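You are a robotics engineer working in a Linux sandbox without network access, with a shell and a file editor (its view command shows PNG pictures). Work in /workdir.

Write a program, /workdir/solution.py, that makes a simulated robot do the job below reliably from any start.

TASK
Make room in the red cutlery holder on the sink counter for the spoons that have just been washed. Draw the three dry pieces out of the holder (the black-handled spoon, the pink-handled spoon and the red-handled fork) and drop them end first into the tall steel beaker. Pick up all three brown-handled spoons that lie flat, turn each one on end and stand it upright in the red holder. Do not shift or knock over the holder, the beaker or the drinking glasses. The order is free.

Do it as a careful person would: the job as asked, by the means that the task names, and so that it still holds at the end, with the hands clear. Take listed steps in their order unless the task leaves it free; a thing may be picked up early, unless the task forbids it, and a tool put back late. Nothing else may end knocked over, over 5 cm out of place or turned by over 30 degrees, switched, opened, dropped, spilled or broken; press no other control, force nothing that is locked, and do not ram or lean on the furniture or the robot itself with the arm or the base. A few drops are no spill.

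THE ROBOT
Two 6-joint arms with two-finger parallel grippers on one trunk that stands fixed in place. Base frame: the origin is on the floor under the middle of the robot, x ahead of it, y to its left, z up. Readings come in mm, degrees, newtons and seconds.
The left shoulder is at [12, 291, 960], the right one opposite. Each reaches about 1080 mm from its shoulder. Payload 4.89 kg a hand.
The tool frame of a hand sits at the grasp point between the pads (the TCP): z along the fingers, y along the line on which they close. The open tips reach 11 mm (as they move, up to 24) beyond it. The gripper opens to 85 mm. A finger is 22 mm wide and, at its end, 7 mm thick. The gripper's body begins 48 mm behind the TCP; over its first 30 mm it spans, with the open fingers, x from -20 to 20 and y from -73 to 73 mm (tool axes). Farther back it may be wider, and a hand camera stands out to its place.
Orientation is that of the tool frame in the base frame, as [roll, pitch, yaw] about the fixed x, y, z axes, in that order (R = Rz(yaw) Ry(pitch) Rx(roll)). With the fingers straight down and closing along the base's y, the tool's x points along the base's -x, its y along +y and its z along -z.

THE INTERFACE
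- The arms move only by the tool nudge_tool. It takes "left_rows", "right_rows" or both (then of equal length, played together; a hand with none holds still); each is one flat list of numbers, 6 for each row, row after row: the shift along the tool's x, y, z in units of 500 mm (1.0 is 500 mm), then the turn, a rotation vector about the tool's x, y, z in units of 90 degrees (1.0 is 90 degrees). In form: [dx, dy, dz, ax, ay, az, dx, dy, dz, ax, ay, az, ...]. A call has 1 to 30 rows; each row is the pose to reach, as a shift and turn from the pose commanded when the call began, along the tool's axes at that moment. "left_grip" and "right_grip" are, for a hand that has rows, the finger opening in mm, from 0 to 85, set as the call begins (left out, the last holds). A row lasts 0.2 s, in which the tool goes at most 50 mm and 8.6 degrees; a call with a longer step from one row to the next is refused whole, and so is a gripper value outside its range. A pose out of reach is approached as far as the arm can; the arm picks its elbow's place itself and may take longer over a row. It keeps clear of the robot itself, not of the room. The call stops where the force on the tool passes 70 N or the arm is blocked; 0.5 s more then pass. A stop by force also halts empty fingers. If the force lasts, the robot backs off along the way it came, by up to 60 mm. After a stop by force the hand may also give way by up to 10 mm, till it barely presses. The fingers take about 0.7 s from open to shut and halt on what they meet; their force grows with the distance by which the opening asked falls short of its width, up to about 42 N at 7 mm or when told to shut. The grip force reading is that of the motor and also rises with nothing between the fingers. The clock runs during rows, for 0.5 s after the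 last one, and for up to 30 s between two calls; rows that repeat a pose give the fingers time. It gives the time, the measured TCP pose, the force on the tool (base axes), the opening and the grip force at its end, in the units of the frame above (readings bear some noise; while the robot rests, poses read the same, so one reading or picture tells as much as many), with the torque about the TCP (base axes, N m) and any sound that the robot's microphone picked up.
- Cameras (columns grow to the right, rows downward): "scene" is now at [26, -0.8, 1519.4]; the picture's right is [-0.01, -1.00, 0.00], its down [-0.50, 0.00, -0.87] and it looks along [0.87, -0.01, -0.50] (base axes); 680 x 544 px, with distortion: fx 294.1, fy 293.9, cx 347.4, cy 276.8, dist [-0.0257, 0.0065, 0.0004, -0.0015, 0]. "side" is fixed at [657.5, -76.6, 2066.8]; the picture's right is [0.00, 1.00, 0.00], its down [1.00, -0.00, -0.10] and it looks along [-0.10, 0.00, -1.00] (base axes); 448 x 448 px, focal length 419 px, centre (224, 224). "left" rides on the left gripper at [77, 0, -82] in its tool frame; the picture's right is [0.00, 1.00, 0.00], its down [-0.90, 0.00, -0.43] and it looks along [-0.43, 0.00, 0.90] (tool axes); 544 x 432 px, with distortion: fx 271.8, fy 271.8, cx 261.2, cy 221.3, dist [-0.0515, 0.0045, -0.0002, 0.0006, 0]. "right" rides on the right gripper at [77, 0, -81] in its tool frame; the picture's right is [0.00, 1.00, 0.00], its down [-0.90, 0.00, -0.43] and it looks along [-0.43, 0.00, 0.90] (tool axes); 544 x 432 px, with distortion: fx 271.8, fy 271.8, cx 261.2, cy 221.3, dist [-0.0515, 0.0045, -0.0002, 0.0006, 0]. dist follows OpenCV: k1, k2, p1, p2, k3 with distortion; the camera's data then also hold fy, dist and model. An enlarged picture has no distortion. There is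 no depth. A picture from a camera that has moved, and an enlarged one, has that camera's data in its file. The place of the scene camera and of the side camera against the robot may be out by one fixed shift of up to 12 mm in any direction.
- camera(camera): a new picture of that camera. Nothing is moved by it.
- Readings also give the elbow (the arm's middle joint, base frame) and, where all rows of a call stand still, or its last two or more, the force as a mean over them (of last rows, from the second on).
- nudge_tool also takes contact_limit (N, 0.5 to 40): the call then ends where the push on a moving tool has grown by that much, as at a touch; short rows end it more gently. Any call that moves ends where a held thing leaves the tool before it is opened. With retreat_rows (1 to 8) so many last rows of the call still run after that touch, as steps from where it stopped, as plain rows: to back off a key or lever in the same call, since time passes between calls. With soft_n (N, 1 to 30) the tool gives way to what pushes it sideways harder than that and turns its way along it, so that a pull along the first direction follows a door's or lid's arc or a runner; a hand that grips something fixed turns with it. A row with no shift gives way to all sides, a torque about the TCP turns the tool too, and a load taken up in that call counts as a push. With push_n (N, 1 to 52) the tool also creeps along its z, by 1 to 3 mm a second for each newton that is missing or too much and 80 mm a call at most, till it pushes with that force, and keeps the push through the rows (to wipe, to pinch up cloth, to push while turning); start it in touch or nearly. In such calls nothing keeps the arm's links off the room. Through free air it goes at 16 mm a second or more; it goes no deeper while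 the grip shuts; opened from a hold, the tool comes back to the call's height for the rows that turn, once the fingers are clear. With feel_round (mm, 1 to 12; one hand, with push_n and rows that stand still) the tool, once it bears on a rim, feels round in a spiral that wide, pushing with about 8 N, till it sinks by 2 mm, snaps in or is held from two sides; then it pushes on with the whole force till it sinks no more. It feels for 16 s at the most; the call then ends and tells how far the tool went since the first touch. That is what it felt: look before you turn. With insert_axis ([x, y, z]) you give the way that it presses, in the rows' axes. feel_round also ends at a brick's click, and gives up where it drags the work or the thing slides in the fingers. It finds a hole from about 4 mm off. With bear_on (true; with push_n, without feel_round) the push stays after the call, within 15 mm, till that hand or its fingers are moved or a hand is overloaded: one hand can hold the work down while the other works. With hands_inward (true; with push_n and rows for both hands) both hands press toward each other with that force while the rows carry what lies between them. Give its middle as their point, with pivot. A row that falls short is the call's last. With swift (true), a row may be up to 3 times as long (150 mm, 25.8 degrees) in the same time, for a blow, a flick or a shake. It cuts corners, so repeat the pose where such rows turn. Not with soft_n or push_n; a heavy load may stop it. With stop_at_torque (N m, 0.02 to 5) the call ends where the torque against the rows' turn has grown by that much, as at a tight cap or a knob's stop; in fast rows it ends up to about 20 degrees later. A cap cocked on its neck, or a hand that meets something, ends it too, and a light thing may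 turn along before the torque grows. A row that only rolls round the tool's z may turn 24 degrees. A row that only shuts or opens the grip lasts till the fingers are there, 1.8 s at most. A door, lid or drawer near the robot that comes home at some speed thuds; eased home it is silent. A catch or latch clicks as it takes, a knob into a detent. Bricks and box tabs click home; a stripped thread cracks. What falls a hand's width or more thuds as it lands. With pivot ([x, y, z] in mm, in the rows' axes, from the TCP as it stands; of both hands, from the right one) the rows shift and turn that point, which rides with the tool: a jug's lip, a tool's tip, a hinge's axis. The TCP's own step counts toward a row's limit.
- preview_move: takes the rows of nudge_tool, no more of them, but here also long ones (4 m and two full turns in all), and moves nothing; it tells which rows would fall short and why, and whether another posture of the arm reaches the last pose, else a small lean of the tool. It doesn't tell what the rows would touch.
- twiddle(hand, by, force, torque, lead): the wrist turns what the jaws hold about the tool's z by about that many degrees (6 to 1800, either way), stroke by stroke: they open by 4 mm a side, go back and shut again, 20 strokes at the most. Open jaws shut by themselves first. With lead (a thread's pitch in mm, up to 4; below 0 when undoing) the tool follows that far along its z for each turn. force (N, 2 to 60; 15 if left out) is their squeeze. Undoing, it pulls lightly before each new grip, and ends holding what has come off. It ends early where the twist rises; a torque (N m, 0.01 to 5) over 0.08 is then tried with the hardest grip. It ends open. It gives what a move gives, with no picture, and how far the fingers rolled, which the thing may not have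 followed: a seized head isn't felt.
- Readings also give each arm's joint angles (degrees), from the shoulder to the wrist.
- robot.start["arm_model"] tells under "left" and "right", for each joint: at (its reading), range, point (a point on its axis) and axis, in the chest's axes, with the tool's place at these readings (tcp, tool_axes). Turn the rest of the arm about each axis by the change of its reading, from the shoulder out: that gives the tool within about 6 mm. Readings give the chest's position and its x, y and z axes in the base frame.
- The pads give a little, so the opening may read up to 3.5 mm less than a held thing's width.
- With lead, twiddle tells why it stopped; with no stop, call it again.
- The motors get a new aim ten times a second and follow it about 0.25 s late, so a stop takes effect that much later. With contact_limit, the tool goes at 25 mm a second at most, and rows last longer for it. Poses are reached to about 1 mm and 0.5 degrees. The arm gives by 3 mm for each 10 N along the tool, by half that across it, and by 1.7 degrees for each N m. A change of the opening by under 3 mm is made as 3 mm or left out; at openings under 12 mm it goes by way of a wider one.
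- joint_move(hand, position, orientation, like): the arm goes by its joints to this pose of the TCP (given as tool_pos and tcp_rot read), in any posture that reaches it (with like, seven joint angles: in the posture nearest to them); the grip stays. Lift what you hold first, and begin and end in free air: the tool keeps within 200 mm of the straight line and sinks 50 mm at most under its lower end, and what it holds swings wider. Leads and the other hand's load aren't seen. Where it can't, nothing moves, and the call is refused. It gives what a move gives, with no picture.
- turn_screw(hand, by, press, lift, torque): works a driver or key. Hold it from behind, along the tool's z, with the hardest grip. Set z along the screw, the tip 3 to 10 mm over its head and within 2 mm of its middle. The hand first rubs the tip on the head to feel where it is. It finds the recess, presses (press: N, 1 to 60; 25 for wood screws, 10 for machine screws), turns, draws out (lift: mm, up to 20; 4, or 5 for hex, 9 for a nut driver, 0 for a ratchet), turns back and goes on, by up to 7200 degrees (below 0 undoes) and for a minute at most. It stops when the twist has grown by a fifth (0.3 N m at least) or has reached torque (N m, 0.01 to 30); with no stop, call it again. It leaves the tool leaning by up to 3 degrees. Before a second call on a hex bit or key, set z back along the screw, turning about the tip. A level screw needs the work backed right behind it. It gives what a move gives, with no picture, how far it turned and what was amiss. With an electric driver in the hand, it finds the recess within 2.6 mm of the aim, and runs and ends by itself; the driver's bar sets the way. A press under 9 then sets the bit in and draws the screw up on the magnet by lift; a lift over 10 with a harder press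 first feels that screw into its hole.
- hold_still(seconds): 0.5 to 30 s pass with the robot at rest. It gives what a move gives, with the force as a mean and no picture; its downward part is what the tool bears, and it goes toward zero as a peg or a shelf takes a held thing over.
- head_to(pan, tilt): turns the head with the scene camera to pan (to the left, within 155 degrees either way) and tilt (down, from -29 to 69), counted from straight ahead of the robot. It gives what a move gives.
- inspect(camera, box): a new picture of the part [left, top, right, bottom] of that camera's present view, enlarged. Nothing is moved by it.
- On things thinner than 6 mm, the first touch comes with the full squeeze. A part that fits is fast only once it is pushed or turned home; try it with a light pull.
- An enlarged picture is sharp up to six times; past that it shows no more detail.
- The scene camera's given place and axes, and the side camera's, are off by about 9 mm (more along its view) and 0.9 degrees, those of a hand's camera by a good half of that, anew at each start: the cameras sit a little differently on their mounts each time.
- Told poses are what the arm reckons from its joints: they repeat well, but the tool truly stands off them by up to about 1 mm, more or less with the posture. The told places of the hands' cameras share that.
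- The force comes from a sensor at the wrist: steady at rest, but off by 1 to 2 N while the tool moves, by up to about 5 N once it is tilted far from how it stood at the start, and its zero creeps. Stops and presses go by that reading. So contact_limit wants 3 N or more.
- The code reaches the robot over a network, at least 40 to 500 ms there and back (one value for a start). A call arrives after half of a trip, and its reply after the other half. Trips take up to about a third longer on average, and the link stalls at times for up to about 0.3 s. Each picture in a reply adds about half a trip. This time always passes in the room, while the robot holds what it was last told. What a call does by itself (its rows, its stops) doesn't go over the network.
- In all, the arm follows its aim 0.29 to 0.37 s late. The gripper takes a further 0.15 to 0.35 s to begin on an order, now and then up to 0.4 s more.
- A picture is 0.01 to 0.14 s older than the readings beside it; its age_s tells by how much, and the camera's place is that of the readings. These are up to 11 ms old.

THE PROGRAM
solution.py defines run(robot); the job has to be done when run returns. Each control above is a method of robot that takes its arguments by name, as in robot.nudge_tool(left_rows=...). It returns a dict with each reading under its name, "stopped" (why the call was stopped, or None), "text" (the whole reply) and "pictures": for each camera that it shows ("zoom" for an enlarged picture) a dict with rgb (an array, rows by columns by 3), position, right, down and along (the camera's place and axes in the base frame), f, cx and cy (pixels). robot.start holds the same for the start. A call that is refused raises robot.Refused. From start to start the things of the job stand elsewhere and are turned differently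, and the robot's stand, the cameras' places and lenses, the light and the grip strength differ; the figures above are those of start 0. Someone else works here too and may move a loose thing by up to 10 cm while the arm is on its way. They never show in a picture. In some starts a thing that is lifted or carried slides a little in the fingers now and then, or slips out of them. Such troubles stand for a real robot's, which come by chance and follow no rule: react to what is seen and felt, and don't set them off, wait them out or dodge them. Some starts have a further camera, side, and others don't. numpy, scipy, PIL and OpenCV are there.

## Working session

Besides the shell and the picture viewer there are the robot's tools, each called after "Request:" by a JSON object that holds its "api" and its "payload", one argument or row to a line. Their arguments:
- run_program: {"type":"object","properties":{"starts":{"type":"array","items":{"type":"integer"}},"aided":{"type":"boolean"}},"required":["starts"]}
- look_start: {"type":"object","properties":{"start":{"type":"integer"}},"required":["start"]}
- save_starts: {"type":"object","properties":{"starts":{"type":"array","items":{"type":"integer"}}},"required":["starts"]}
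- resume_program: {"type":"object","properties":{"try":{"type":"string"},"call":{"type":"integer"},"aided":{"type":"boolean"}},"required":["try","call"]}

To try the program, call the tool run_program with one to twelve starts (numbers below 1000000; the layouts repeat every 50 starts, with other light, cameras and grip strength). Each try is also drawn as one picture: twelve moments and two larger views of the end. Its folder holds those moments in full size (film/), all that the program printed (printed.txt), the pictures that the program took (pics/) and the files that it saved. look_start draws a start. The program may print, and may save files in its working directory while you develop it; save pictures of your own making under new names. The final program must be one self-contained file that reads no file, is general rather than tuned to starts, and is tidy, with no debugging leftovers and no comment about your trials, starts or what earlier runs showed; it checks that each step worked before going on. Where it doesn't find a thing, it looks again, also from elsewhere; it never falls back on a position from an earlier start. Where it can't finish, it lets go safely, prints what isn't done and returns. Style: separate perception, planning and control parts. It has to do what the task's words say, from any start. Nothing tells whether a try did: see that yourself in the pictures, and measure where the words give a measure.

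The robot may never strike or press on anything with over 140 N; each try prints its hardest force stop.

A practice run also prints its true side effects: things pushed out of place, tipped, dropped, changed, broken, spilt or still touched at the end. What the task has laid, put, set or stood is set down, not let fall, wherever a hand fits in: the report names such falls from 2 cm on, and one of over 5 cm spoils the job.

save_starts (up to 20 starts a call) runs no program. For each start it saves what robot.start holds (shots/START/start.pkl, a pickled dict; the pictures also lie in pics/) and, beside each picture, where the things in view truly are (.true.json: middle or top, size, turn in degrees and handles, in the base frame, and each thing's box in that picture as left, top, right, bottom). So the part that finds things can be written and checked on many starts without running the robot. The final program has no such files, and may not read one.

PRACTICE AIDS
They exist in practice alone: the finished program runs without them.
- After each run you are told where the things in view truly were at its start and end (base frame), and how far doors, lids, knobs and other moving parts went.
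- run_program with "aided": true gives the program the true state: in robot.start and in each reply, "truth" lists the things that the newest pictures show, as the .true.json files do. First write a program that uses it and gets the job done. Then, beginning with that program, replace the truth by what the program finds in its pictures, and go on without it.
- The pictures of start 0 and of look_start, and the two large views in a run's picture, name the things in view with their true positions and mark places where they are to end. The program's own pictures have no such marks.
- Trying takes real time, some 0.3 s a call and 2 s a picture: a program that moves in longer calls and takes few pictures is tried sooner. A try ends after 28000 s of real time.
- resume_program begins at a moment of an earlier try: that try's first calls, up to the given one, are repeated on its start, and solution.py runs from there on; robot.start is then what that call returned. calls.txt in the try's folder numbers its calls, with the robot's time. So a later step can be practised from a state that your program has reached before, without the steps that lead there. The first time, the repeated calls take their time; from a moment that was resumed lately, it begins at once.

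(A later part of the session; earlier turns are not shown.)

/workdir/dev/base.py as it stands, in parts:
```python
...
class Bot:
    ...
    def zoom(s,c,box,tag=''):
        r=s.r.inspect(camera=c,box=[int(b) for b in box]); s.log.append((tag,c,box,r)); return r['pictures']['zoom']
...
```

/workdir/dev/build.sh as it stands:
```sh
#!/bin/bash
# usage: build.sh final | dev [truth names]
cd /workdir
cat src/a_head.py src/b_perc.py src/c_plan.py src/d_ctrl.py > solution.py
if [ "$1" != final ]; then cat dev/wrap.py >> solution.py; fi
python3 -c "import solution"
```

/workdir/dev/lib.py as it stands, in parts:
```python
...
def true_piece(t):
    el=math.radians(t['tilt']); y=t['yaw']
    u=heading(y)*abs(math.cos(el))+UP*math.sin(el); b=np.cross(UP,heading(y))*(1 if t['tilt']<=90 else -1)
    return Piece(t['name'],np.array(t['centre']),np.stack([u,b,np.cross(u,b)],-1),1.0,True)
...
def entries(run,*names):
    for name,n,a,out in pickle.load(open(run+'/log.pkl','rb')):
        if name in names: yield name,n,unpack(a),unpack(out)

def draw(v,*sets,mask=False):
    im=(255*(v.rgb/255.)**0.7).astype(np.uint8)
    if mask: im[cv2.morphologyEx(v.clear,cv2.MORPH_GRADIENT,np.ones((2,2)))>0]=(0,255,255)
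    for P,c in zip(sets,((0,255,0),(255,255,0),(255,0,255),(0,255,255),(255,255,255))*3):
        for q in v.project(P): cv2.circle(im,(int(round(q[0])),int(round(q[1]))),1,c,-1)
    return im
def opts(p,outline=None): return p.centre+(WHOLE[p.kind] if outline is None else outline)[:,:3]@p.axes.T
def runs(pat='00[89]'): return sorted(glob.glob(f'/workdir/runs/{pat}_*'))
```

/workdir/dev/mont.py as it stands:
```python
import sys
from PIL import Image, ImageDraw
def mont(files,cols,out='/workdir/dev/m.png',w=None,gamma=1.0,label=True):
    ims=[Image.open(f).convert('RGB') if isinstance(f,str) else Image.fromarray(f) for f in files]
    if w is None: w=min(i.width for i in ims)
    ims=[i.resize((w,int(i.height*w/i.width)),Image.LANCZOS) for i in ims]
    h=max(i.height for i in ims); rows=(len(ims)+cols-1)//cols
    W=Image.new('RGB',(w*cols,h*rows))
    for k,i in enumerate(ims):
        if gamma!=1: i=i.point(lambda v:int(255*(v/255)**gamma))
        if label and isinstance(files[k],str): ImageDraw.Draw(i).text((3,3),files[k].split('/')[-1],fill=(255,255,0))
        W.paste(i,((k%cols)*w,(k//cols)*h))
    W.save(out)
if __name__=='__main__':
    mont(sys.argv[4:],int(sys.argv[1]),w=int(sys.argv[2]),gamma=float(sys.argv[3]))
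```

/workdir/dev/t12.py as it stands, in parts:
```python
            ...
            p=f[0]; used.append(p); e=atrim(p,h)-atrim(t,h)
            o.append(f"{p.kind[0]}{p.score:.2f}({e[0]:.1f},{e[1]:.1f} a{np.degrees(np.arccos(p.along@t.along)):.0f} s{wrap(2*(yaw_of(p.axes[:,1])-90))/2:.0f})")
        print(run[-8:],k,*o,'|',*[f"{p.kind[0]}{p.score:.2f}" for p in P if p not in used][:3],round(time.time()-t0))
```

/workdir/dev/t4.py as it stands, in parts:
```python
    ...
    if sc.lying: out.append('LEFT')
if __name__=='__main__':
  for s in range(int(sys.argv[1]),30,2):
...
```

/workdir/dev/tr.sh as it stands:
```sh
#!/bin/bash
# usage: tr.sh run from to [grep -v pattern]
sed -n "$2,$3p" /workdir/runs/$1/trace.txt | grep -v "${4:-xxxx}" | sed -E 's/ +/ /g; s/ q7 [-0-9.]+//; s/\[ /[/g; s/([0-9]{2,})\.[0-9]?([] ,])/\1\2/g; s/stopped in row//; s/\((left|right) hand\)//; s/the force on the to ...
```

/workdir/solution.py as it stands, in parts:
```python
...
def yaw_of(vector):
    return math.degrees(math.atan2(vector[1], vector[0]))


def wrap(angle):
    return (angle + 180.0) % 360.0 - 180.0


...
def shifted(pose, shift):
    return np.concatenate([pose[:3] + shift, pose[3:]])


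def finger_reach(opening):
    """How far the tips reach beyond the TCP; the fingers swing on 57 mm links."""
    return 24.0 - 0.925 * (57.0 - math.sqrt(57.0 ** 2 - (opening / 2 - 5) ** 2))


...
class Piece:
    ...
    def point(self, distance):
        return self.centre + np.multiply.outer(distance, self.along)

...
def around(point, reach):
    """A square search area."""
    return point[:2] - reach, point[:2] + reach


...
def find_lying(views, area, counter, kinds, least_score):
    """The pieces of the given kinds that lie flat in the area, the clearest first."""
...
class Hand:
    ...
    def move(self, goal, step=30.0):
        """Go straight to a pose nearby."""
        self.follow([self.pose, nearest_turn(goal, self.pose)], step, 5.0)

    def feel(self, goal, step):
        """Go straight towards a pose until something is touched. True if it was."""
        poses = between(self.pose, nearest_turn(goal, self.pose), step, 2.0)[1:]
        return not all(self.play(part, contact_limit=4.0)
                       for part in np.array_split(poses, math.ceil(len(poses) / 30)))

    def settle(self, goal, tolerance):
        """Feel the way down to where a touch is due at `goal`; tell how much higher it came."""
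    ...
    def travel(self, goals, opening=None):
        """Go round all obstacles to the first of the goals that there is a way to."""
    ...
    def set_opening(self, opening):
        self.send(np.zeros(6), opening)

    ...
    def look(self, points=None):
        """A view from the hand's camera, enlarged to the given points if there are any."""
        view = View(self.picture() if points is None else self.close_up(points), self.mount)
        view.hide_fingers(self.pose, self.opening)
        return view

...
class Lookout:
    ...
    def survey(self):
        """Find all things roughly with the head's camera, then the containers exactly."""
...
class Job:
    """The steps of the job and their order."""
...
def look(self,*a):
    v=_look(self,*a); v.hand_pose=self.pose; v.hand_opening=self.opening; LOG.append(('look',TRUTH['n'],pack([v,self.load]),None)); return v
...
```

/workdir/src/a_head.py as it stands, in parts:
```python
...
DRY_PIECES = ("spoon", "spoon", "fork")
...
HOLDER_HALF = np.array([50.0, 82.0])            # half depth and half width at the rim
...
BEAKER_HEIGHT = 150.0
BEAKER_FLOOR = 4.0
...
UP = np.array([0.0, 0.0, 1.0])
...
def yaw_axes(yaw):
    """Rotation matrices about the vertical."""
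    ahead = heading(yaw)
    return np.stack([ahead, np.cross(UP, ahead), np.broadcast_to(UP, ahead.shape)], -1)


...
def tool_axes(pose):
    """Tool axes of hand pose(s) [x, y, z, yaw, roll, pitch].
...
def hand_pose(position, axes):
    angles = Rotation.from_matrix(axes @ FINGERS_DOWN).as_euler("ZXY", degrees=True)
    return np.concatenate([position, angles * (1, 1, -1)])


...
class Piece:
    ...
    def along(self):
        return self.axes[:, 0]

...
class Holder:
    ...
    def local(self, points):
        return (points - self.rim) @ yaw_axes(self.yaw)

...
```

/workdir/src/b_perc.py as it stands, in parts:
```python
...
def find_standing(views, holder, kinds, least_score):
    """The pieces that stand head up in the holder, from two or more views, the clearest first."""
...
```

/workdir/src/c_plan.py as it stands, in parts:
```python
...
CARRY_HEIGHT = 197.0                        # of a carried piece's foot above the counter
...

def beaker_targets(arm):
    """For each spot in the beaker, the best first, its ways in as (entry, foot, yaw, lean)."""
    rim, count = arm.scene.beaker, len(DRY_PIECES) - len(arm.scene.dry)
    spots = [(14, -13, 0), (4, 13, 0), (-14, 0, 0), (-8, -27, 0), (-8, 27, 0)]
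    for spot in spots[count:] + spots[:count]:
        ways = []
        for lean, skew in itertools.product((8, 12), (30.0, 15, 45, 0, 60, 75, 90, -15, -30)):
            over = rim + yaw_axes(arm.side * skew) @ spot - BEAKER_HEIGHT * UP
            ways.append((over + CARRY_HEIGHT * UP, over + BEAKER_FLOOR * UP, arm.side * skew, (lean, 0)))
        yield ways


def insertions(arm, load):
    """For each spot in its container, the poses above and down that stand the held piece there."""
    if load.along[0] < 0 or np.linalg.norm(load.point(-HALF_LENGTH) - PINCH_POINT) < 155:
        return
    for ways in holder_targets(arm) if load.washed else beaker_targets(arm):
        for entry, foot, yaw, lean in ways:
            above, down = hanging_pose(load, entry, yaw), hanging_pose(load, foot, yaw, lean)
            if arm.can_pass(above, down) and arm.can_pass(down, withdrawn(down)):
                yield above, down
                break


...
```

```bash
cd /workdir && python3 - <<'E'
p='src/c_plan.py'; s=open(p).read()
a=s.index('def beaker_targets'); b=s.index('def insertions')
s=s[:a]+'''def beaker_targets(arm):
    """For each spot in the beaker, the best first, its ways in as (entry, foot, yaw, lean).

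    The spots lie near the middle, where the floor is flat, and are filled from the far side.
    """
    rim, count = arm.scene.beaker, len(DRY_PIECES) - len(arm.scene.dry)
    spots = [(6, -9, 0), (2, 9, 0), (-13, 0, 0), (-6, -18, 0), (-6, 18, 0)]
    leans = (8, 12) if count else (12, 8)
    for spot in spots[count:] + spots[:count]:
        ways = []
        for lean, yaw in itertools.product(leans, arm.side * np.array([30, 15, 45, 0, 60, 75, 90, -15, -30])):
            over = rim + yaw_axes(yaw) @ spot - BEAKER_HEIGHT * UP
            ways.append((over + CARRY_HEIGHT * UP, over + BEAKER_FLOOR * UP, yaw, (lean, 0)))
        yield ways


'''+s[b:]
open(p,'w').write(s)
E
dev/build.sh dev; cd dev;  (python3 t4.py 0 > /tmp/a0 & python3 t4.py 1 > /tmp/a1; wait); grep -c . /tmp/a0 /tmp/a1; grep "NO\|LEFT\|Error" /tmp/a0 /tmp/a1
```

```text
/tmp/a0:15
/tmp/a1:15
```

Request:
{"api": "run_program", "payload": {
  "starts": [74,75,77,50,51,59,61,69],
  "aided": true
}}

```text
start 74: the program ran to its end; ended at 625 s after 244 calls; force stops 0; side effects: none; picture: runs/017_start74/film.png
truly, at the start (base frame, mm): spoon middle [741.0, -49.0, 1011.0], turned -1.0 degrees; steel beaker middle [549.0, -470.0, 995.0], turned 103.0 degrees; fork middle [773.0, -47.0, 1016.0], turned 0.0 degrees; spoon middle [754.0, -12.0, 1013.0], turned 16.0 degrees; spoon middle [658.0, 384.0, 927.0], turned 85.0 degrees; cutlery holder top [740.0, -30.0, 924.0], turned -90.0 degrees; spoon middle [575.0, -205.0, 924.0], turned -90.0 degrees; spoon middle [530.0, -54.0, 924.0], turned 167.0 degrees
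truly, at the end (base frame, mm): spoon middle [562.0, -496.0, 1015.0], turned -51.0 degrees; steel beaker middle [548.0, -471.0, 995.0], turned 104.0 degrees; fork middle [560.0, -473.0, 1015.0], turned -27.0 degrees; spoon middle [567.0, -482.0, 1015.0], turned -57.0 degrees; spoon middle [756.0, 1.0, 1015.0], turned 2.0 degrees; cutlery holder top [740.0, -30.0, 924.0], turned -90.0 degrees; spoon middle [765.0, 17.0, 1015.0], turned -4.0 degrees; spoon middle [767.0, -78.0, 1015.0], turned 0.0 degrees
truly, parts that move: kitchen tap handle turns from 0 (shut) to 90 (open) degrees: -0 at the start, -0 to -0 on the way, -0 at the end; kitchen tap spout turns from -30 (shut) to 30 (open) degrees: 0 at the start, 0 to 0 on the way, 0 at the end
Setback: a spoon slipped out of the fingers
Done.

start 75: the program ran to its end; ended at 482 s after 164 calls; force stops 0; side effects: none; picture: runs/017_start75/film.png
truly, at the start (base frame, mm): spoon middle [841.0, 1.0, 1011.0], turned -1.0 degrees; steel beaker middle [661.0, -384.0, 995.0], turned 143.0 degrees; fork middle [873.0, 3.0, 1016.0], turned 0.0 degrees; spoon middle [854.0, 38.0, 1013.0], turned 16.0 degrees; spoon middle [759.0, 412.0, 927.0], turned 24.0 degrees; spoon middle [657.0, 81.0, 924.0], turned 176.0 degrees; spoon middle [646.0, -50.0, 924.0], turned -42.0 degrees
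truly, at the end (base frame, mm): spoon middle [822.0, 3.0, 1013.0], turned 180.0 degrees; steel beaker middle [661.0, -384.0, 995.0], turned 143.0 degrees; fork middle [831.0, 4.0, 1013.0], turned 178.0 degrees; spoon middle [841.0, 53.0, 1007.0], turned 22.0 degrees; spoon middle [759.0, 412.0, 927.0], turned 24.0 degrees; spoon middle [657.0, 81.0, 924.0], turned 176.0 degrees; spoon middle [646.0, -50.0, 924.0], turned -42.0 degrees
mm
Setback: the fingers closed to 0 mm instead of 30 mm
Setback: the fingers closed to 0 mm instead of 30 mm
Setback: the fingers closed to 0 mm instead of 30 mm
Setback: the fingers closed to 0 mm instead of 30 mm
Setback: the fingers closed to 0 mm instead of 30 mm
Setback: the fingers closed to 0 mm instead of 30 mm
Setback: the fingers closed to 0 mm instead of 30 mm
Setback: the fingers closed to 0 mm instead of 30 mm
Setback: the fingers closed to 0 mm instead of 30 mm
Not done: a dry spoon is not in the beaker; a dry spoon is not in the beaker; a dry fork is not in the beaker; a washed spoon is not in the holder; a washed spoon is not in the holder; a washed spoon is not in the holder

start 77: the program ran to its end; ended at 603 s after 234 calls; force stops 0; side effects: none; picture: runs/017_start77/film.png
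truly, at the start (base frame, mm): spoon middle [741.0, 1.0, 1011.0], turned -1.0 degrees; steel beaker middle [577.0, -310.0, 995.0], turned -113.0 degrees; fork middle [773.0, 3.0, 1016.0], turned 0.0 degrees; spoon middle [754.0, 39.0, 1013.0], turned 16.0 degrees; spoon middle [684.0, 414.0, 927.0], turned 114.0 degrees; cutlery holder top [740.0, 20.0, 924.0], turned -90.0 degrees; spoon middle [564.0, 45.0, 924.0], turned -10.0 degrees; spoon middle [542.0, -61.0, 924.0], turned 3.0 degrees
truly, at the end (base frame, mm): spoon middle [599.0, -329.0, 1016.0], turned -27.0 degrees; steel beaker middle [577.0, -310.0, 995.0], turned -113.0 degrees; fork middle [586.0, -316.0, 1015.0], turned -32.0 degrees; spoon middle [600.0, -314.0, 1015.0], turned -30.0 degrees; spoon middle [755.0, 51.0, 1014.0], turned -3.0 degrees; cutlery holder top [740.0, 20.0, 924.0], turned -90.0 degrees; spoon middle [765.0, 66.0, 1015.0], turned -7.0 degrees; spoon middle [764.0, -29.0, 1015.0], turned 0.0 degrees
truly, parts that move: kitchen tap handle turns from 0 (shut) to 90 (open) degrees: -0 at the start, -0 to -0 on the way, -0 at the end; kitchen tap spout turns from -30 (shut) to 30 (open) degrees: 0 at the start, 0 to 0 on the way, 0 at the end
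Setback: the fingers closed to 0 mm instead of 14 mm
Done.

start 50: the program ran to its end; ended at 462 s after 190 calls; force stops 0; side effects: none; picture: runs/017_start50/film.png
truly, at the start (base frame, mm): spoon middle [791.0, 1.0, 1011.0], turned -1.0 degrees; steel beaker middle [633.0, -370.0, 995.0], turned -99.0 degrees; fork middle [823.0, 3.0, 1016.0], turned 0.0 degrees; spoon middle [804.0, 39.0, 1013.0], turned 16.0 degrees; spoon middle [721.0, 349.0, 927.0], turned -39.0 degrees; spoon middle [580.0, 60.0, 924.0], turned 0.0 degrees; spoon middle [607.0, -29.0, 924.0], turned -168.0 degrees
truly, at the end (base frame, mm): spoon middle [656.0, -388.0, 1016.0], turned -29.0 degrees; steel beaker middle [633.0, -370.0, 995.0], turned -99.0 degrees; fork middle [642.0, -374.0, 1015.0], turned -33.0 degrees; spoon middle [655.0, -374.0, 1015.0], turned -37.0 degrees; spoon middle [814.0, 66.0, 1015.0], turned -3.0 degrees; cutlery holder top [790.0, 20.0, 924.0], turned -90.0 degrees; spoon middle [805.0, 53.0, 1014.0], turned 6.0 degrees; spoon middle [810.0, -28.0, 1013.0], turned 0.0 degrees
Done.

start 51: the program ran to its end; ended at 522 s after 218 calls; force stops 0; side effects: none; picture: runs/017_start51/film.png
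truly, at the start (base frame, mm): spoon middle [841.0, 1.0, 1011.0], turned -1.0 degrees; steel beaker middle [604.0, -376.0, 995.0], turned -99.0 degrees; fork middle [873.0, 3.0, 1016.0], turned 0.0 degrees; spoon middle [854.0, 39.0, 1013.0], turned 16.0 degrees; spoon middle [764.0, 310.0, 927.0], turned 175.0 degrees; spoon middle [620.0, -96.0, 924.0], turned 14.0 degrees; spoon middle [602.0, -225.0, 924.0], turned 35.0 degrees
truly, at the end (base frame, mm): spoon middle [619.0, -395.0, 1015.0], turned -39.0 degrees; steel beaker middle [604.0, -376.0, 995.0], turned -99.0 degrees; fork middle [613.0, -380.0, 1015.0], turned -31.0 degrees; spoon middle [627.0, -376.0, 1015.0], turned -27.0 degrees; spoon middle [865.0, 67.0, 1015.0], turned -3.0 degrees; spoon middle [856.0, 54.0, 1015.0], turned 6.0 degrees; spoon middle [854.0, -25.0, 1012.0], turned 4.0 degrees
Setback: the fingers closed to 15 mm instead of 30 mm
Done.

start 59: the program ran to its end; ended at 440 s after 188 calls; force stops 0; side effects: none; picture: runs/017_start59/film.png
truly, at the start (base frame, mm): spoon middle [791.0, -49.0, 1011.0], turned -1.0 degrees; steel beaker middle [606.0, -428.0, 995.0], turned 9.0 degrees; fork middle [823.0, -47.0, 1016.0], turned 0.0 degrees; spoon middle [804.0, -11.0, 1013.0], turned 16.0 degrees; spoon middle [824.0, 275.0, 927.0], turned 140.0 degrees; cutlery holder top [790.0, -30.0, 924.0], turned -90.0 degrees; spoon middle [580.0, 10.0, 924.0], turned 0.0 degrees; spoon middle [563.0, -137.0, 924.0], turned 177.0 degrees
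truly, at the end (base frame, mm): spoon middle [618.0, -451.0, 1015.0], turned -53.0 degrees; steel beaker middle [606.0, -428.0, 995.0], turned 9.0 degrees; fork middle [620.0, -435.0, 1014.0], turned -29.0 degrees; spoon middle [632.0, -429.0, 1015.0], turned -24.0 degrees; spoon middle [811.0, 17.0, 1014.0], turned -1.0 degrees; cutlery holder top [790.0, -30.0, 924.0], turned -90.0 degrees; spoon middle [804.0, -1.0, 1014.0], turned -3.0 degrees; spoon middle [812.0, -75.0, 1014.0], turned 11.0 degrees
truly, parts that move: kitchen tap handle turns from 0 (shut) to 90 (open) degrees: -0 at the start, -0 to -0 on the way, -0 at the end; kitchen tap spout turns from -30 (shut) to 30 (open) degrees: 0 at the start, 0 to 0 on the way, 0 at the end
Done.

start 61: the program ran to its end; ended at 582 s after 222 calls; force stops 0; side effects: spoon on the floor; picture: runs/017_start61/film.png
truly, at the start (base frame, mm): spoon middle [791.0, 1.0, 1011.0], turned -1.0 degrees; steel beaker middle [604.0, -286.0, 995.0], turned 102.0 degrees; fork middle [823.0, 3.0, 1016.0], turned 0.0 degrees; spoon middle [804.0, 38.0, 1013.0], turned 16.0 degrees; spoon middle [638.0, 326.0, 927.0], turned 89.0 degrees; spoon middle [580.0, 60.0, 924.0], turned 0.0 degrees; spoon middle [619.0, -96.0, 924.0], turned 124.0 degrees
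truly, at the end (base frame, mm): spoon middle [626.0, -289.0, 1015.0], turned -34.0 degrees; steel beaker middle [604.0, -286.0, 995.0], turned 102.0 degrees; fork middle [614.0, -289.0, 1015.0], turned -30.0 degrees; spoon middle [623.0, -307.0, 1015.0], turned -45.0 degrees; spoon middle [816.0, 67.0, 1015.0], turned -4.0 degrees; spoon middle [816.0, -27.0, 1015.0], turned 0.0 degrees; spoon middle [356.0, -142.0, 4.0], turned -57.0 degrees
truly, parts that move: kitchen tap handle turns from 0 (shut) to 90 (open) degrees: -0 at the start, -0 to -0 on the way, -0 at the end; kitchen tap spout turns from -30 (shut) to 30 (open) degrees: 0 at the start, 0 to 0 on the way, 0 at the end
Setback: a spoon slipped out of the fingers
Setback: a finger met something on its way to a piece in the holder
Setback: a spoon slipped out of the fingers
Not done: a washed spoon is not in the holder

start 69: the program ran to its end; ended at 534 s after 215 calls; force stops 0; side effects: none; picture: runs/017_start69/film.png
truly, at the start (base frame, mm): spoon middle [841.0, 1.0, 1011.0], turned -1.0 degrees; steel beaker middle [685.0, -376.0, 995.0], turned -9.0 degrees; fork middle [873.0, 3.0, 1016.0], turned 0.0 degrees; spoon middle [854.0, 39.0, 1013.0], turned 16.0 degrees; spoon middle [729.0, 333.0, 927.0], turned 164.0 degrees; spoon middle [630.0, 60.0, 924.0], turned 0.0 degrees; spoon middle [661.0, -94.0, 924.0], turned 86.0 degrees
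truly, at the end (base frame, mm): spoon middle [708.0, -378.0, 1015.0], turned -33.0 degrees; steel beaker middle [685.0, -376.0, 995.0], turned -9.0 degrees; fork middle [693.0, -380.0, 1015.0], turned -32.0 degrees; spoon middle [704.0, -394.0, 1015.0], turned -25.0 degrees; spoon middle [862.0, 67.0, 1014.0], turned -1.0 degrees; cutlery holder top [840.0, 20.0, 924.0], turned -90.0 degrees; spoon middle [855.0, 51.0, 1014.0], turned 0.0 degrees; spoon middle [866.0, -27.0, 1015.0], turned 0.0 degrees
Setback: a spoon slipped out of the fingers
Done.
```

```bash
cd /workdir && W=170 dev/tr.sh 017_start75 9 62 "o 8[45] \|o 3[89] .*\] $"; echo; n=$(grep -n "slipped" runs/017_start61/trace.txt | tail -1| cut -d: -f1); W=130 dev/tr.sh 017_start61 $((n-8)) $((n+4))
```

```text
> calibrate right
 #8 t23 r [449 18 1183 179 0.3 -9.5] o 85 F [-0.6, 0.3, 0.7] 
 T cutl(840,20,1002 y-90 t0 f920)
 #10 t25 r [519 30 1186 -179 -0.2 24] o 85 F [0.5, -0.3, -0.7] 
 #12 t29 r [520 -269 1258 -179 0.2 25] o 85 F [1.4, -1.1, -0.6] 
 #14 t32 r [549 -19 1191 -104 -0.2 25 ] o 85 F [1.3, -0.4, 0.6] 
 #16 t36 r [520 -40 1230 -25 0.2 51] o 85 F [-0.1, 1.4, 3.5] 
 calibrate 12.7s [3.5 -5.1 -3.8 -0.3 0.2 -0.6]; 920.8240035220019 
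 #18 t52 r [838 -264 1182 -30 -0. 25] o 85 F [0.0, 1.2, 1.2] 
 T glas(880,-285,930 y-90 t0 f920)
 find_tray 0.7s [880 -284 940] 
 #20 t55 r [644 -345 1182 -60 0.1 25 ] o 85 F [1.3, 1.5, 1.1] 
 find_beaker 0.6s [661 -384 1070] 
 #22 t60 r [725 34 1133 -7.8 -0.1 47] o 85 F [-0.5, 1.5, 2.5] 
 find_holder 1.2s [840 20 1085] y0.1 
> draw
 #24 t63 r [708 -13 1093 6.2 -0.2 65] o 85 F [-1.5, 1.7, 3.6] 
 find_holder 1.3s [841 20 1085] y0.2 
 #26 t67 r [715 38 1134 -8. -0.1 47] o 85 F [-0.5, 1.1, 2.3] 
 find_holder 1.4s [840 20 1085] y0.2 
 find_standing 7.1s spoon[852 39 1013 ] y16 e71 s0.90; spoon[839 1.7 1011] y-1 e67 s0.88 
 #28 t77 r [715 38 1134 -7.9 -0.1 47] o 38 F [-0.5, 1.4, 2.4] 
 #29 t79 r [840 -0.9 1152 2.7 1.4 51] o 38 F [-1.7, 1.8, 2.9] 
 #30 t82 r [862 0.5 1110 2.6 1.4 52] o 38 F [-1.4, 1.5, 3.4] 
 #31 t84 r [862 0.5 1110 2.7 1.4 52] o 29 F [-1.5, 1.7, 3.3] 
 #32 t85 r [849 -5.6 1177 -0.6 1. 58] o 0.0 F [-1.1, 1.5, 3.0]  5 : the held thing left the tool; the commanded pose is now the measured one 
Setback: a spoon slipped out of the fingers
> draw
 #33 t87 r [709 -12 1093 6. -0.2 65] o 84 F [-1.0, 2.9, 3.7] 
 T spoo(865,2,1016 y0 t82 f924) fork(874,3,1016 y0 t83 f924)
 find_holder 1.3s [841 20 1085] y0.2 
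 #35 t91 r [715 38 1134 -7.7 0.1 47] o 84 F [-0.7, 1.2, 2.3] 
 find_holder 1.2s [840 20 1085] y0.1 
 find_standing 4.3s spoon[853 39 1013] y16 e71 s0.91; spoon[864 3.3 1018 ] y-6 e85 s0.77 
 #37 t98 r [715 38 1134 -7.6 0.1 47] o 39 F [-0.5, 1.5, 2.5] 
 #38 t100 r [845 42 1152 6.4 -0.8 51] o 39 F [-2.2, 1.4, 2.7] 
 #39 t103 r [869 46 1110 6.3 -0.7 52 ] o 39 F [-1.3, 2.3, 3.5] 
 #40 t109 r [868 46 1111 6.3 -0.7 52 ] o 0.0 F [-1.9, 1.9, 3.2] 
 #41 t111 r [868 46 1111 6.3 -0.7 52 ] o 38 F [-1.0, 2.3, 2.8] 
Setback: the fingers closed to 0 mm instead of 30 mm
 #42 t112 r [868 46 1150 6.3 -0.7 51] o 38 F [-0.9, 1.9, 2.5] 
> draw
 #43 t115 r [734 94 1123 -34 0.4 52] o 85 F [-0.2, 1.3, 3.6] 
 T spoo(822,3,1013 y180 t108 f924) fork(831,4,1013 y178 t109 f924) spoo(841,53,1007 y22 t62 f923) cutl(841,20,1002 y-90 t0 f920)
 find_holder 1.3s [840 20 1085] y0.1 
 #45 t118 r [705 32 1088 -5. -0.3 67] o 85 F [-0.7, 2.1, 3.8] 
 find_holder 1.3s [842 20 1085] y0.0 
 #47 t122 r [718 -1.7 1138 10 0.2 45] o 85 F [-1.5, 1.6, 1.5] 
 find_holder 1.2s [841 20 1085] y0.2 
 find_standing 9.7s spoon[841 53 1006] y24 e61 s0.94 
 #49 t135 r [718 -1.7 1138 10 0.3 45] o 39 F [-1.7, 1.7, 1.9] 
 #50 t137 r [852 71 1156 5.2 -7.9 52 ] o 39 F [-1.4, 1.7, 2.5] 
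 #51 t142 r [873 74 1113 5.2 -7.9 52 ] o 39 F [-1.4, 1.7, 2.6] 
 #52 t143 r [873 75 1112 5.7 -8.4 52 ] o 0.0 F [-1.4, 1.4, 3.3] 

 #112 t283 r [576 -33 989 122 -0.1 -32 ] o 46 F [-0.2, 0.6, -1.1] 
 #113 t286 r [576 -33 957 122 -0.1 -32 ] o 46 F [0.0, 0.8, -0.8] 
 #114 t288 r [576 -32 943 122 -0. -32 ] o 46 F [-0.1, 0.9, -0.2]  10 : TOUCH
 #115 t289 r [576 -33 945 122 -0.1 -32 ] o 46 F [-0.1, 0.8, -1.1] 
 #116 t291 r [576 -32 945 122 -0.1 -32 ] o 30 F [0.2, 0.9, -1.1] 
 #117 t292 r [576 -32 988 122 -0.1 -31] o 30 F [-0.4, 0.9, -1.9] 
> deliver
 #118 t297 r [574 -23 1116 -172 0.3 15] o 0.0 F [-0.5, 1.1, 0.4]  15 : the held thing left the tool; the commanded pose is now the
Setback: a spoon slipped out of the fingers
> pick
> view_lying right spoonB[609 -19 923] y-173 e0 s0.67
 #119 t300 r [609 38 1034 -90 -0.1 25] o 85 F [-0.8, 1.0, -0.8] ['heard: thud, thud']
 T spoo(356,-142,4 y-57 t179 f-1)
```

```bash
cd /workdir && grep "#3[89] \|#4[012] " runs/017_start75/trace.txt | cut -c1-100; cat src/a_head.py > solution.py; cat >> solution.py <<'E'
def run(robot):
    r=robot.start
    def pose(): return hand_pose(r['right_tool_pos'],Rotation.from_euler('xyz',r['right_tcp_rot'],degrees=True).as_matrix())
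    def show():
        p=robot.camera(camera='right')
        print(np.round(pose()[:3]),r['right_opening'],r['right_contact_force'],[(t['name'][0],*map(int,t['centre']),int(t['yaw']),t['tilt']) for t in p['truth'] if 'centre' in t and t['name'] in('spoon','fork','cutlery holder') and t['centre'][2]>990])
    show()
    r=robot.nudge_tool(right_rows=[0.]*6,right_grip=0); show()
    r=robot.nudge_tool(right_rows=[0.]*6,right_grip=39); show()
    r=robot.nudge_tool(right_rows=[*map(float,40*UP@tool_axes(pose())/500),0,0,0]); show()
E
```

```text
   #38 t100.6 r [ 845.9   42.3 1152.2    6.4   -0.8   51.7] o 39.6 F [-2.2, 1.4, 2.7] q7 -168.0  
   #39 t103.8 r [ 869.    46.  1110.8    6.3   -0.7   52. ] o 39.6 F [-1.3, 2.3, 3.5] q7 -168.3  
   #40 t109.5 r [ 868.7   46.  1111.1    6.3   -0.7   52. ] o 0.0 F [-1.9, 1.9, 3.2] q7 -168.3  
   #41 t111.1 r [ 868.7   46.  1111.     6.3   -0.7   52. ] o 38.7 F [-1.0, 2.3, 2.8] q7 -168.3  
   #42 t112.5 r [ 868.9   46.  1150.4    6.3   -0.7   51.9] o 38.7 F [-0.9, 1.9, 2.5] q7 -168.3  
```

Request:
{"api": "resume_program", "payload": {
  "try": "017_start75",
  "call": 39,
  "aided": true
}}

```text
start 75: the program ran to its end; ended at 109 s after 7 calls; force stops 0; side effects: none; picture: runs/018_start75/film.png
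truly, at the start (base frame, mm): spoon middle [841.0, 1.0, 1011.0], turned -1.0 degrees; steel beaker middle [661.0, -384.0, 995.0], turned 143.0 degrees; fork middle [873.0, 3.0, 1016.0], turned 0.0 degrees; spoon middle [854.0, 38.0, 1013.0], turned 16.0 degrees; spoon middle [759.0, 412.0, 927.0], turned 24.0 degrees; spoon middle [657.0, 81.0, 924.0], turned 176.0 degrees; spoon middle [646.0, -50.0, 924.0], turned -42.0 degrees
truly, at the end (base frame, mm): spoon middle [824.0, 5.0, 1013.0], turned 177.0 degrees; steel beaker middle [661.0, -384.0, 995.0], turned 143.0 degrees; fork middle [832.0, 4.0, 1013.0], turned -179.0 degrees; spoon middle [852.0, 47.0, 1010.0], turned 21.0 degrees; spoon middle [759.0, 412.0, 927.0], turned 24.0 degrees; cutlery holder top [844.0, 22.0, 924.0], turned -92.0 degrees; spoon middle [657.0, 81.0, 924.0], turned 176.0 degrees; spoon middle [646.0, -50.0, 924.0], turned -42.0 degrees; cutlery holder middle [844.0, 22.0, 1002.0], turned -92.0 degrees; lid middle [1020.0, 285.0, 1152.0], turned -90.0 degrees; sponge middle [1020.0, 195.0, 943.0]; dish soap bottle middle [1020.0, 285.0, 1043.0], turned -90.0 degrees; drinking glass middle [860.0, -227.0, 970.0], turned -90.0 degrees; soap caddy middle [1020.0, 235.0, 943.0], turned -90.0 degrees; drinking glass middle [925.0, -285.0, 970.0], turned -90.0 degrees; glass tray middle [880.0, -285.0, 930.0], turned -90.0 degrees
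[ 869.   46. 1111.] 39.6 [-1.3, 2.3, 3.5] [('s', 872, 3, 1018, -1, 78), ('f', 881, 3, 1017, -1, 78), ('s', 862, 39, 1015, 13, 65), ('c', 847, 20, 1006, -90, 5)]
[ 869.   46. 1111.] 0.0 [-1.8, 1.7, 3.3] [('s', 824, 5, 1013, 177, 108), ('f', 832, 4, 1013, -179, 109), ('s', 852, 47, 1010, 20, 65), ('c', 844, 22, 1002, -92, 0)]
[ 869.   46. 1111.] 38.7 [-1.3, 1.9, 2.9] [('s', 824, 5, 1013, 177, 108), ('f', 832, 4, 1013, -179, 109), ('s', 852, 47, 1010, 21, 65), ('c', 844, 22, 1002, -92, 0)]
[ 869.   46. 1150.] 38.7 [-1.2, 2.1, 2.5] [('s', 824, 5, 1013, 177, 108), ('f', 832, 4, 1013, -179, 109), ('s', 852, 47, 1010, 21, 65), ('c', 844, 22, 1002, -92, 0)]
```

```bash
cd /workdir && for r in runs/01[3-7]*/trace.txt; do n=$(grep -n "held thing left" $r | cut -d: -f1); for k in $n; do d=$(basename $(dirname $r)); echo -n "$d"; W=48 dev/tr.sh $d $k $k | tr -d '\n'; W=80 dev/tr.sh $d $k $((k+9)) | grep -m1 " T " ; done; done
```

```text
013_start14 #118 t298 r [577 -3.1 1048 170 -0.2 -6.5] o 0.0 T spoo(617,-24,924 y153 t0 f920)
014_start16 #101 t259 r [609 -73 989 141 0. -32] o 0.0 F [0 T spoo(665,-117,924 y141 t0 f920)
014_start2 #32 t87 r [800 -3.8 1176 -6.7 -0.6 58] o 0.0 F  T spoo(815,-2,1016 y9 t83 f924) fork(824,3,1016 y0 t83 f924)
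015_start9 #165 t393 l [562 9.1 987 -179 0. -0.3] o 0.0 F  T spoo(579,9,924 y1 t0 f920)
016_start24 #53 t126 r [750 1.5 1190 1.7 -0.6 58] o 0.0 F [ T spoo(776,-1,1017 y2 t86 f924)
016_start24 #62 t149 r [759 2.5 1164 -0.9 0.3 52] o 0.0 F [ T spoo(775,4,1016 y-133 t90 f924)
016_start28 #187 t476 l [553 39 987 91 -0.2 -32] o 0.0 F [0 T spoo(555,-35,924 y91 t0 f920)
017_start61 #34 t86 r [793 -6.8 1193 -4.1 -0.1 61] o 0.0 F  T spoo(815,-2,1016 y8 t82 f924) fork(823,3,1016 y2 t83 f924)
017_start61 #118 t297 r [574 -23 1116 -172 0.3 15] o 0.0 F  T spoo(356,-142,4 y-57 t179 f-1)
017_start69 #34 t85 r [845 -6. 1195 -8.6 -0.6 61 ] o 0.0 F  T spoo(863,-5,1017 y-17 t85 f923) fork(874,4,1016 y0 t83 f924)
017_start74 #98 t244 r [456 -38 988 167 0.1 -32] o 0.0 F [- T spoo(527,-54,924 y167 t0 f920)
017_start75 #32 t85 r [849 -5.6 1177 -0.6 1. 58] o 0.0 F [- T spoo(865,2,1016 y0 t82 f924) fork(874,3,1016 y0 t83 f924)
```

```bash
cd /workdir && dev/build.sh final; cat >> solution.py <<'E'

def run(robot):
    np.set_printoptions(precision=1,suppress=True)
    job=Job(robot); job.lookout.survey(); h=job.hands[0]; sc=job.scene
    def see():
        h.travel([np.array([560,-29,1060,0,0,15.])],85); v=h.look()
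        return min(find_lying([v],around(np.array([600,-30.]),200),sc.counter,{'spoon'},0.4),key=lambda p:p.centre[1])
    # push sideways with the outside / inside of a finger
    for station,inside in((66,0),(66,1),(86,1),(-60,0),(-60,1)):
        p=see(); n=p.axes[:,1]*-np.sign(p.axes[1,1]); o=60.
        half=17.7 if station>0 else 7
        off=-(half+7+o/2) if not inside else o/2-half
        at=np.array([*(p.point(station)+(off-7)*n)[:2],sc.counter+finger_reach(o)+1.2,yaw_of(p.along),0,0])
        h.set_opening(o); h.travel([shifted(at,45*UP)]); h.settle(shifted(at,-1.2*UP),9); z=h.pose[2]+0.8; at[2]=z; h.move(at)
        h.move(shifted(at,14*n),1.0); P=h.pose; oo=h.opening; h.move(shifted(at,10*n)); h.move(shifted(h.pose,45*UP))
        q=see(); d=(q.point(station)-P[:3])@n
        print(station,'inside' if inside else 'outside',round(oo/2-(-d) if inside else d-oo/2,1),'moved',round((q.point(station)-p.point(station))@n,1),'turn',round(wrap(yaw_of(q.along)-yaw_of(p.along)),1))
    h.set_opening(40); out=[]
    for depth in(3,6,10,14,18,22,27,33,40):
        a=np.array([435,-200,sc.counter+finger_reach(40)-depth,90,0,0.])
        if depth==3: h.travel([shifted(a,50*UP)])
        h.move(a); h.feel(shifted(a,(45,0,0)),1.5); out.append((depth,round(h.pose[0]+h.opening/2,1)))
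    h.move(a); print(*[f'{a}:{b}' for a,b in out])
E
```

```text
(no output)
```

Request:
{"api": "run_program", "payload": {
  "starts": [0],
  "aided": true
}}

```text
start 0: the program ran to its end; ended at 310 s after 119 calls; force stops 0; side effects: none; picture: runs/019_start0/film.png
truly, at the start (base frame, mm): spoon middle [791.0, 1.0, 1011.0], turned -1.0 degrees; steel beaker middle [633.0, -370.0, 995.0], turned -99.0 degrees; fork middle [823.0, 3.0, 1016.0], turned 0.0 degrees; spoon middle [804.0, 39.0, 1013.0], turned 16.0 degrees; spoon middle [721.0, 349.0, 927.0], turned -39.0 degrees; cutlery holder top [790.0, 20.0, 924.0], turned -90.0 degrees; spoon middle [580.0, 60.0, 924.0], turned 0.0 degrees; spoon middle [607.0, -29.0, 924.0], turned -168.0 degrees
truly, at the end (base frame, mm): spoon middle [791.0, 1.0, 1011.0], turned -1.0 degrees; steel beaker middle [633.0, -370.0, 995.0], turned -99.0 degrees; fork middle [823.0, 3.0, 1016.0], turned 0.0 degrees; spoon middle [804.0, 39.0, 1013.0], turned 16.0 degrees; spoon middle [721.0, 349.0, 927.0], turned -39.0 degrees; cutlery holder top [790.0, 20.0, 924.0], turned -90.0 degrees; spoon middle [580.0, 60.0, 924.0], turned 0.0 degrees; spoon middle [610.0, -42.0, 924.0], turned -169.0 degrees; drinking glass middle [810.0, -227.0, 970.0], turned -90.0 degrees; glass tray middle [830.0, -285.0, 930.0], turned -90.0 degrees; enamel pot middle [640.0, -200.0, 560.0], turned -85.0 degrees; drinking glass middle [810.0, -343.0, 970.0], turned -90.0 degrees; small pot middle [710.0, 25.0, 692.0], turned 10.0 degrees; cutlery holder middle [790.0, 20.0, 1002.0], turned -90.0 degrees; flat lid middle [710.0, 25.0, 652.0], turned -90.0 degrees
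66 outside 17.9 moved 0.4 turn -0.3
66 inside 15.9 moved 5.0 turn 2.0
86 inside 15.6 moved 4.1 turn 1.3
-60 outside 13.0 moved 6.2 turn -1.7
-60 inside 9.4 moved 9.1 turn -4.2
3:501.1 6:486.0 10:471.6 14:469.8 18:469.8 22:469.6 27:469.8 33:469.2 40:466.2
```

```bash
cd /workdir && cat src/a_head.py > solution.py; cat >> solution.py <<'E'
def run(robot):
    r=robot.start
    def pose(): return hand_pose(r['right_tool_pos'],Rotation.from_euler('xyz',r['right_tcp_rot'],degrees=True).as_matrix())
    def show():
        p=robot.inspect(camera='right',box=[140,200,400,406])
        print(np.round(pose()[:3],1),*[' '.join(map(str,(t['name'][0],*map(int,t['centre']),int(t['yaw']),t['tilt']))) for t in p['truth'] if 'centre' in t and t['name'] in('spoon','cutlery holder') and t['centre'][2]>990],sep='|')
    a=pose()[:3]; b=np.array([869,46,1110.8])
    for s in(0.4,0.55,0.65,0.75,0.85):
        r=robot.nudge_tool(right_rows=[*map(float,(a+s*(b-a)-pose()[:3])@tool_axes(pose())/500),0,0,0],contact_limit=4); show()
E
```

```text
(no output)
```

Request:
{"api": "resume_program", "payload": {
  "try": "017_start75",
  "call": 38,
  "aided": true
}}

```text
start 75: the program ran to its end; ended at 107 s after 10 calls; force stops 0; side effects: spoon is still touched; picture: runs/020_start75/film.png
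truly, at the start (base frame, mm): spoon middle [841.0, 1.0, 1011.0], turned -1.0 degrees; steel beaker middle [661.0, -384.0, 995.0], turned 143.0 degrees; fork middle [873.0, 3.0, 1016.0], turned 0.0 degrees; spoon middle [854.0, 38.0, 1013.0], turned 16.0 degrees; spoon middle [759.0, 412.0, 927.0], turned 24.0 degrees; spoon middle [657.0, 81.0, 924.0], turned 176.0 degrees; spoon middle [646.0, -50.0, 924.0], turned -42.0 degrees
truly, at the end (base frame, mm): spoon middle [870.0, 3.0, 1017.0], turned 0.0 degrees; steel beaker middle [661.0, -384.0, 995.0], turned 143.0 degrees; fork middle [878.0, 3.0, 1017.0], turned 0.0 degrees; spoon middle [859.0, 39.0, 1014.0], turned 14.0 degrees; spoon middle [759.0, 412.0, 927.0], turned 24.0 degrees; cutlery holder top [840.0, 20.0, 927.0], turned -90.0 degrees; spoon middle [657.0, 81.0, 924.0], turned 176.0 degrees; spoon middle [646.0, -50.0, 924.0], turned -42.0 degrees; cutlery holder middle [845.0, 20.0, 1005.0], turned -90.0 degrees; sponge middle [1020.0, 195.0, 943.0]; lid middle [1020.0, 285.0, 1152.0], turned -90.0 degrees; dish soap bottle middle [1020.0, 285.0, 1043.0], turned -90.0 degrees; soap caddy middle [1020.0, 235.0, 943.0], turned -90.0 degrees; drinking glass middle [860.0, -227.0, 970.0], turned -90.0 degrees; drinking glass middle [925.0, -285.0, 970.0], turned -90.0 degrees; glass tray middle [880.0, -285.0, 930.0], turned -90.0 degrees
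[ 855.5   43.5 1135.1]|s 865 2 1016 0 82|s 854 38 1013 16 71|c 840 20 1002 -90 0
[ 858.6   44.7 1130.1]|s 865 2 1016 0 82|s 854 38 1013 16 71|c 840 20 1002 -90 0
[ 861.4   44.8 1125.4]|s 865 2 1016 0 82|s 854 38 1013 16 71|c 840 20 1002 -90 0
[ 863.    44.8 1121.6]|s 867 2 1017 0 81|s 856 39 1013 15 70|c 841 20 1003 -90 1
[ 865.3   45.9 1116.3]|s 870 3 1017 0 79|s 859 39 1014 14 67|c 845 20 1005 -90 3
```

```bash
cd /workdir/dev && python3 -c "
from mont import mont; import glob
f=sorted(glob.glob('../runs/020_start75/pics/*zoom.png'))[-5:]; mont([f[0],f[2],f[4]],3,w=520,gamma=0.6)"
```

```text
(no output)
```

View /workdir/dev/m.png

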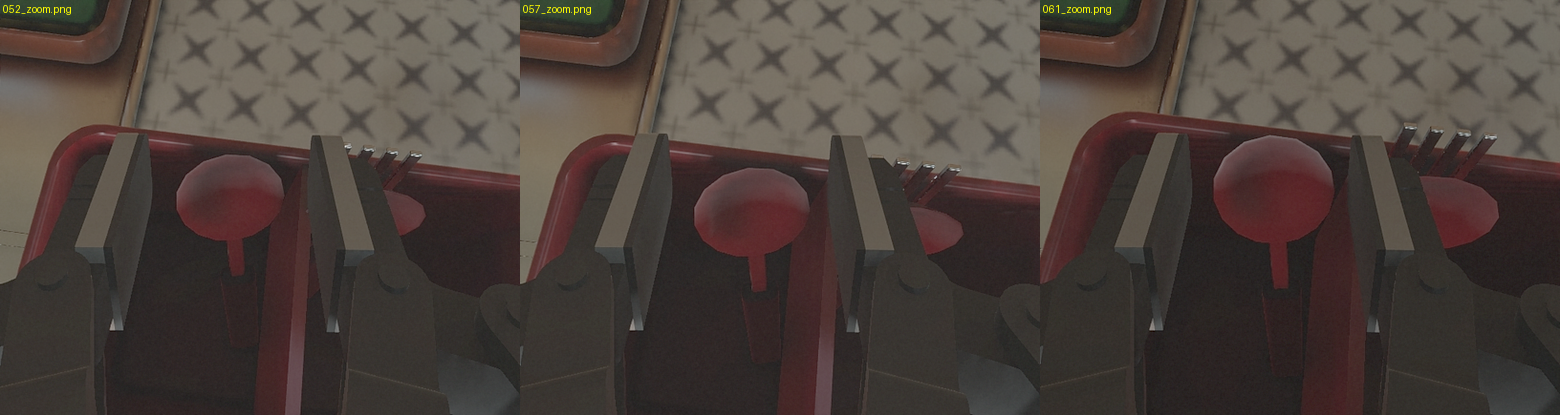

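```bash
cd /workdir/dev && cat > s1.py <<'E'
from lib import *
def report(r,sel,thr=0.4,pic=None):
    ims=[]
    for i,(name,n,a,out) in enumerate(entries(r,'find_standing')):
        if i not in sel: continue
        views,H,kinds,_=a
        T=list({tuple(t['centre']):true_piece(t) for v in views[-1:] for t in v.truth if t['name'] in('spoon','fork') and (np.abs(H.local(np.array(t['centre']))[:2])<HOLDER_HALF).all()}.values())
        P=find_standing(views,H,['spoon','spoon','fork','fork'],thr); o=[]
        for p in P:
            d=[(np.linalg.norm(p.point(85)-t.point(85)),t) for t in T if t.kind==p.kind]; d,t=min(d,key=lambda x:x[0]) if d else (99,None)
            o.append(f"{p.kind[0]}{p.score:.2f}"+(f"ok{np.round(p.point(85)-t.point(85)).astype(int)}a{math.degrees(math.acos(min(1,p.along@t.along))):.0f}" if d<9 else f'G{np.round(H.local(p.point(85))).astype(int)}'))
        print(r[-7:],n,len(views),'T',len(T),*o)
        if pic and i in pic: ims+=[draw(v,*[opts(p) for p in P]) for v in views]
    if ims: mont(ims,3,w=500)
if __name__=='__main__':
  if sys.argv[1]=='a': report(runs('017')[-2],[1,2,4,6],pic=[2,4])
  else:
    for s in(9,18,21): report(f'/workdir/runs/015_start{s}',[3,4,5])
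E
python3 s1.py a > /tmp/a0 & python3 s1.py b; wait; cat /tmp/a0
```

```text
_start9 84 2 T 0
_start9 90 3 T 0
_start9 98 3 T 0 s0.42G[-51  46   8]
start18 86 2 T 0 f0.40G[-52 -72  10]
start18 92 3 T 0 s0.44G[-43 -67 -20] s0.40G[-44  11  -6]
start18 100 3 T 0 s0.44G[-53  40  12]
start21 90 2 T 0 f0.45G[-50 -75   0]
start21 96 3 T 0 f0.41G[33  2 -3] s0.41G[-45 -49  -5] s0.40G[-44   3  -6]
start21 104 3 T 0
start75 36 2 T 3 s0.91ok[-1  1  1]a0 s0.77ok[-5  1  3]a3
start75 48 3 T 3 s0.94ok[ 1  2 -1]a1 s0.46ok[-1  3 -2]a17 s0.42G[ 8 48 10]
start75 74 3 T 3 s0.69ok[1 2 0]a1
start75 90 2 T 3 s0.94ok[0 2 0]a1 s0.57G[21 42  8] s0.48ok[-3  4 -2]a21 f0.42G[19  0  5]
```

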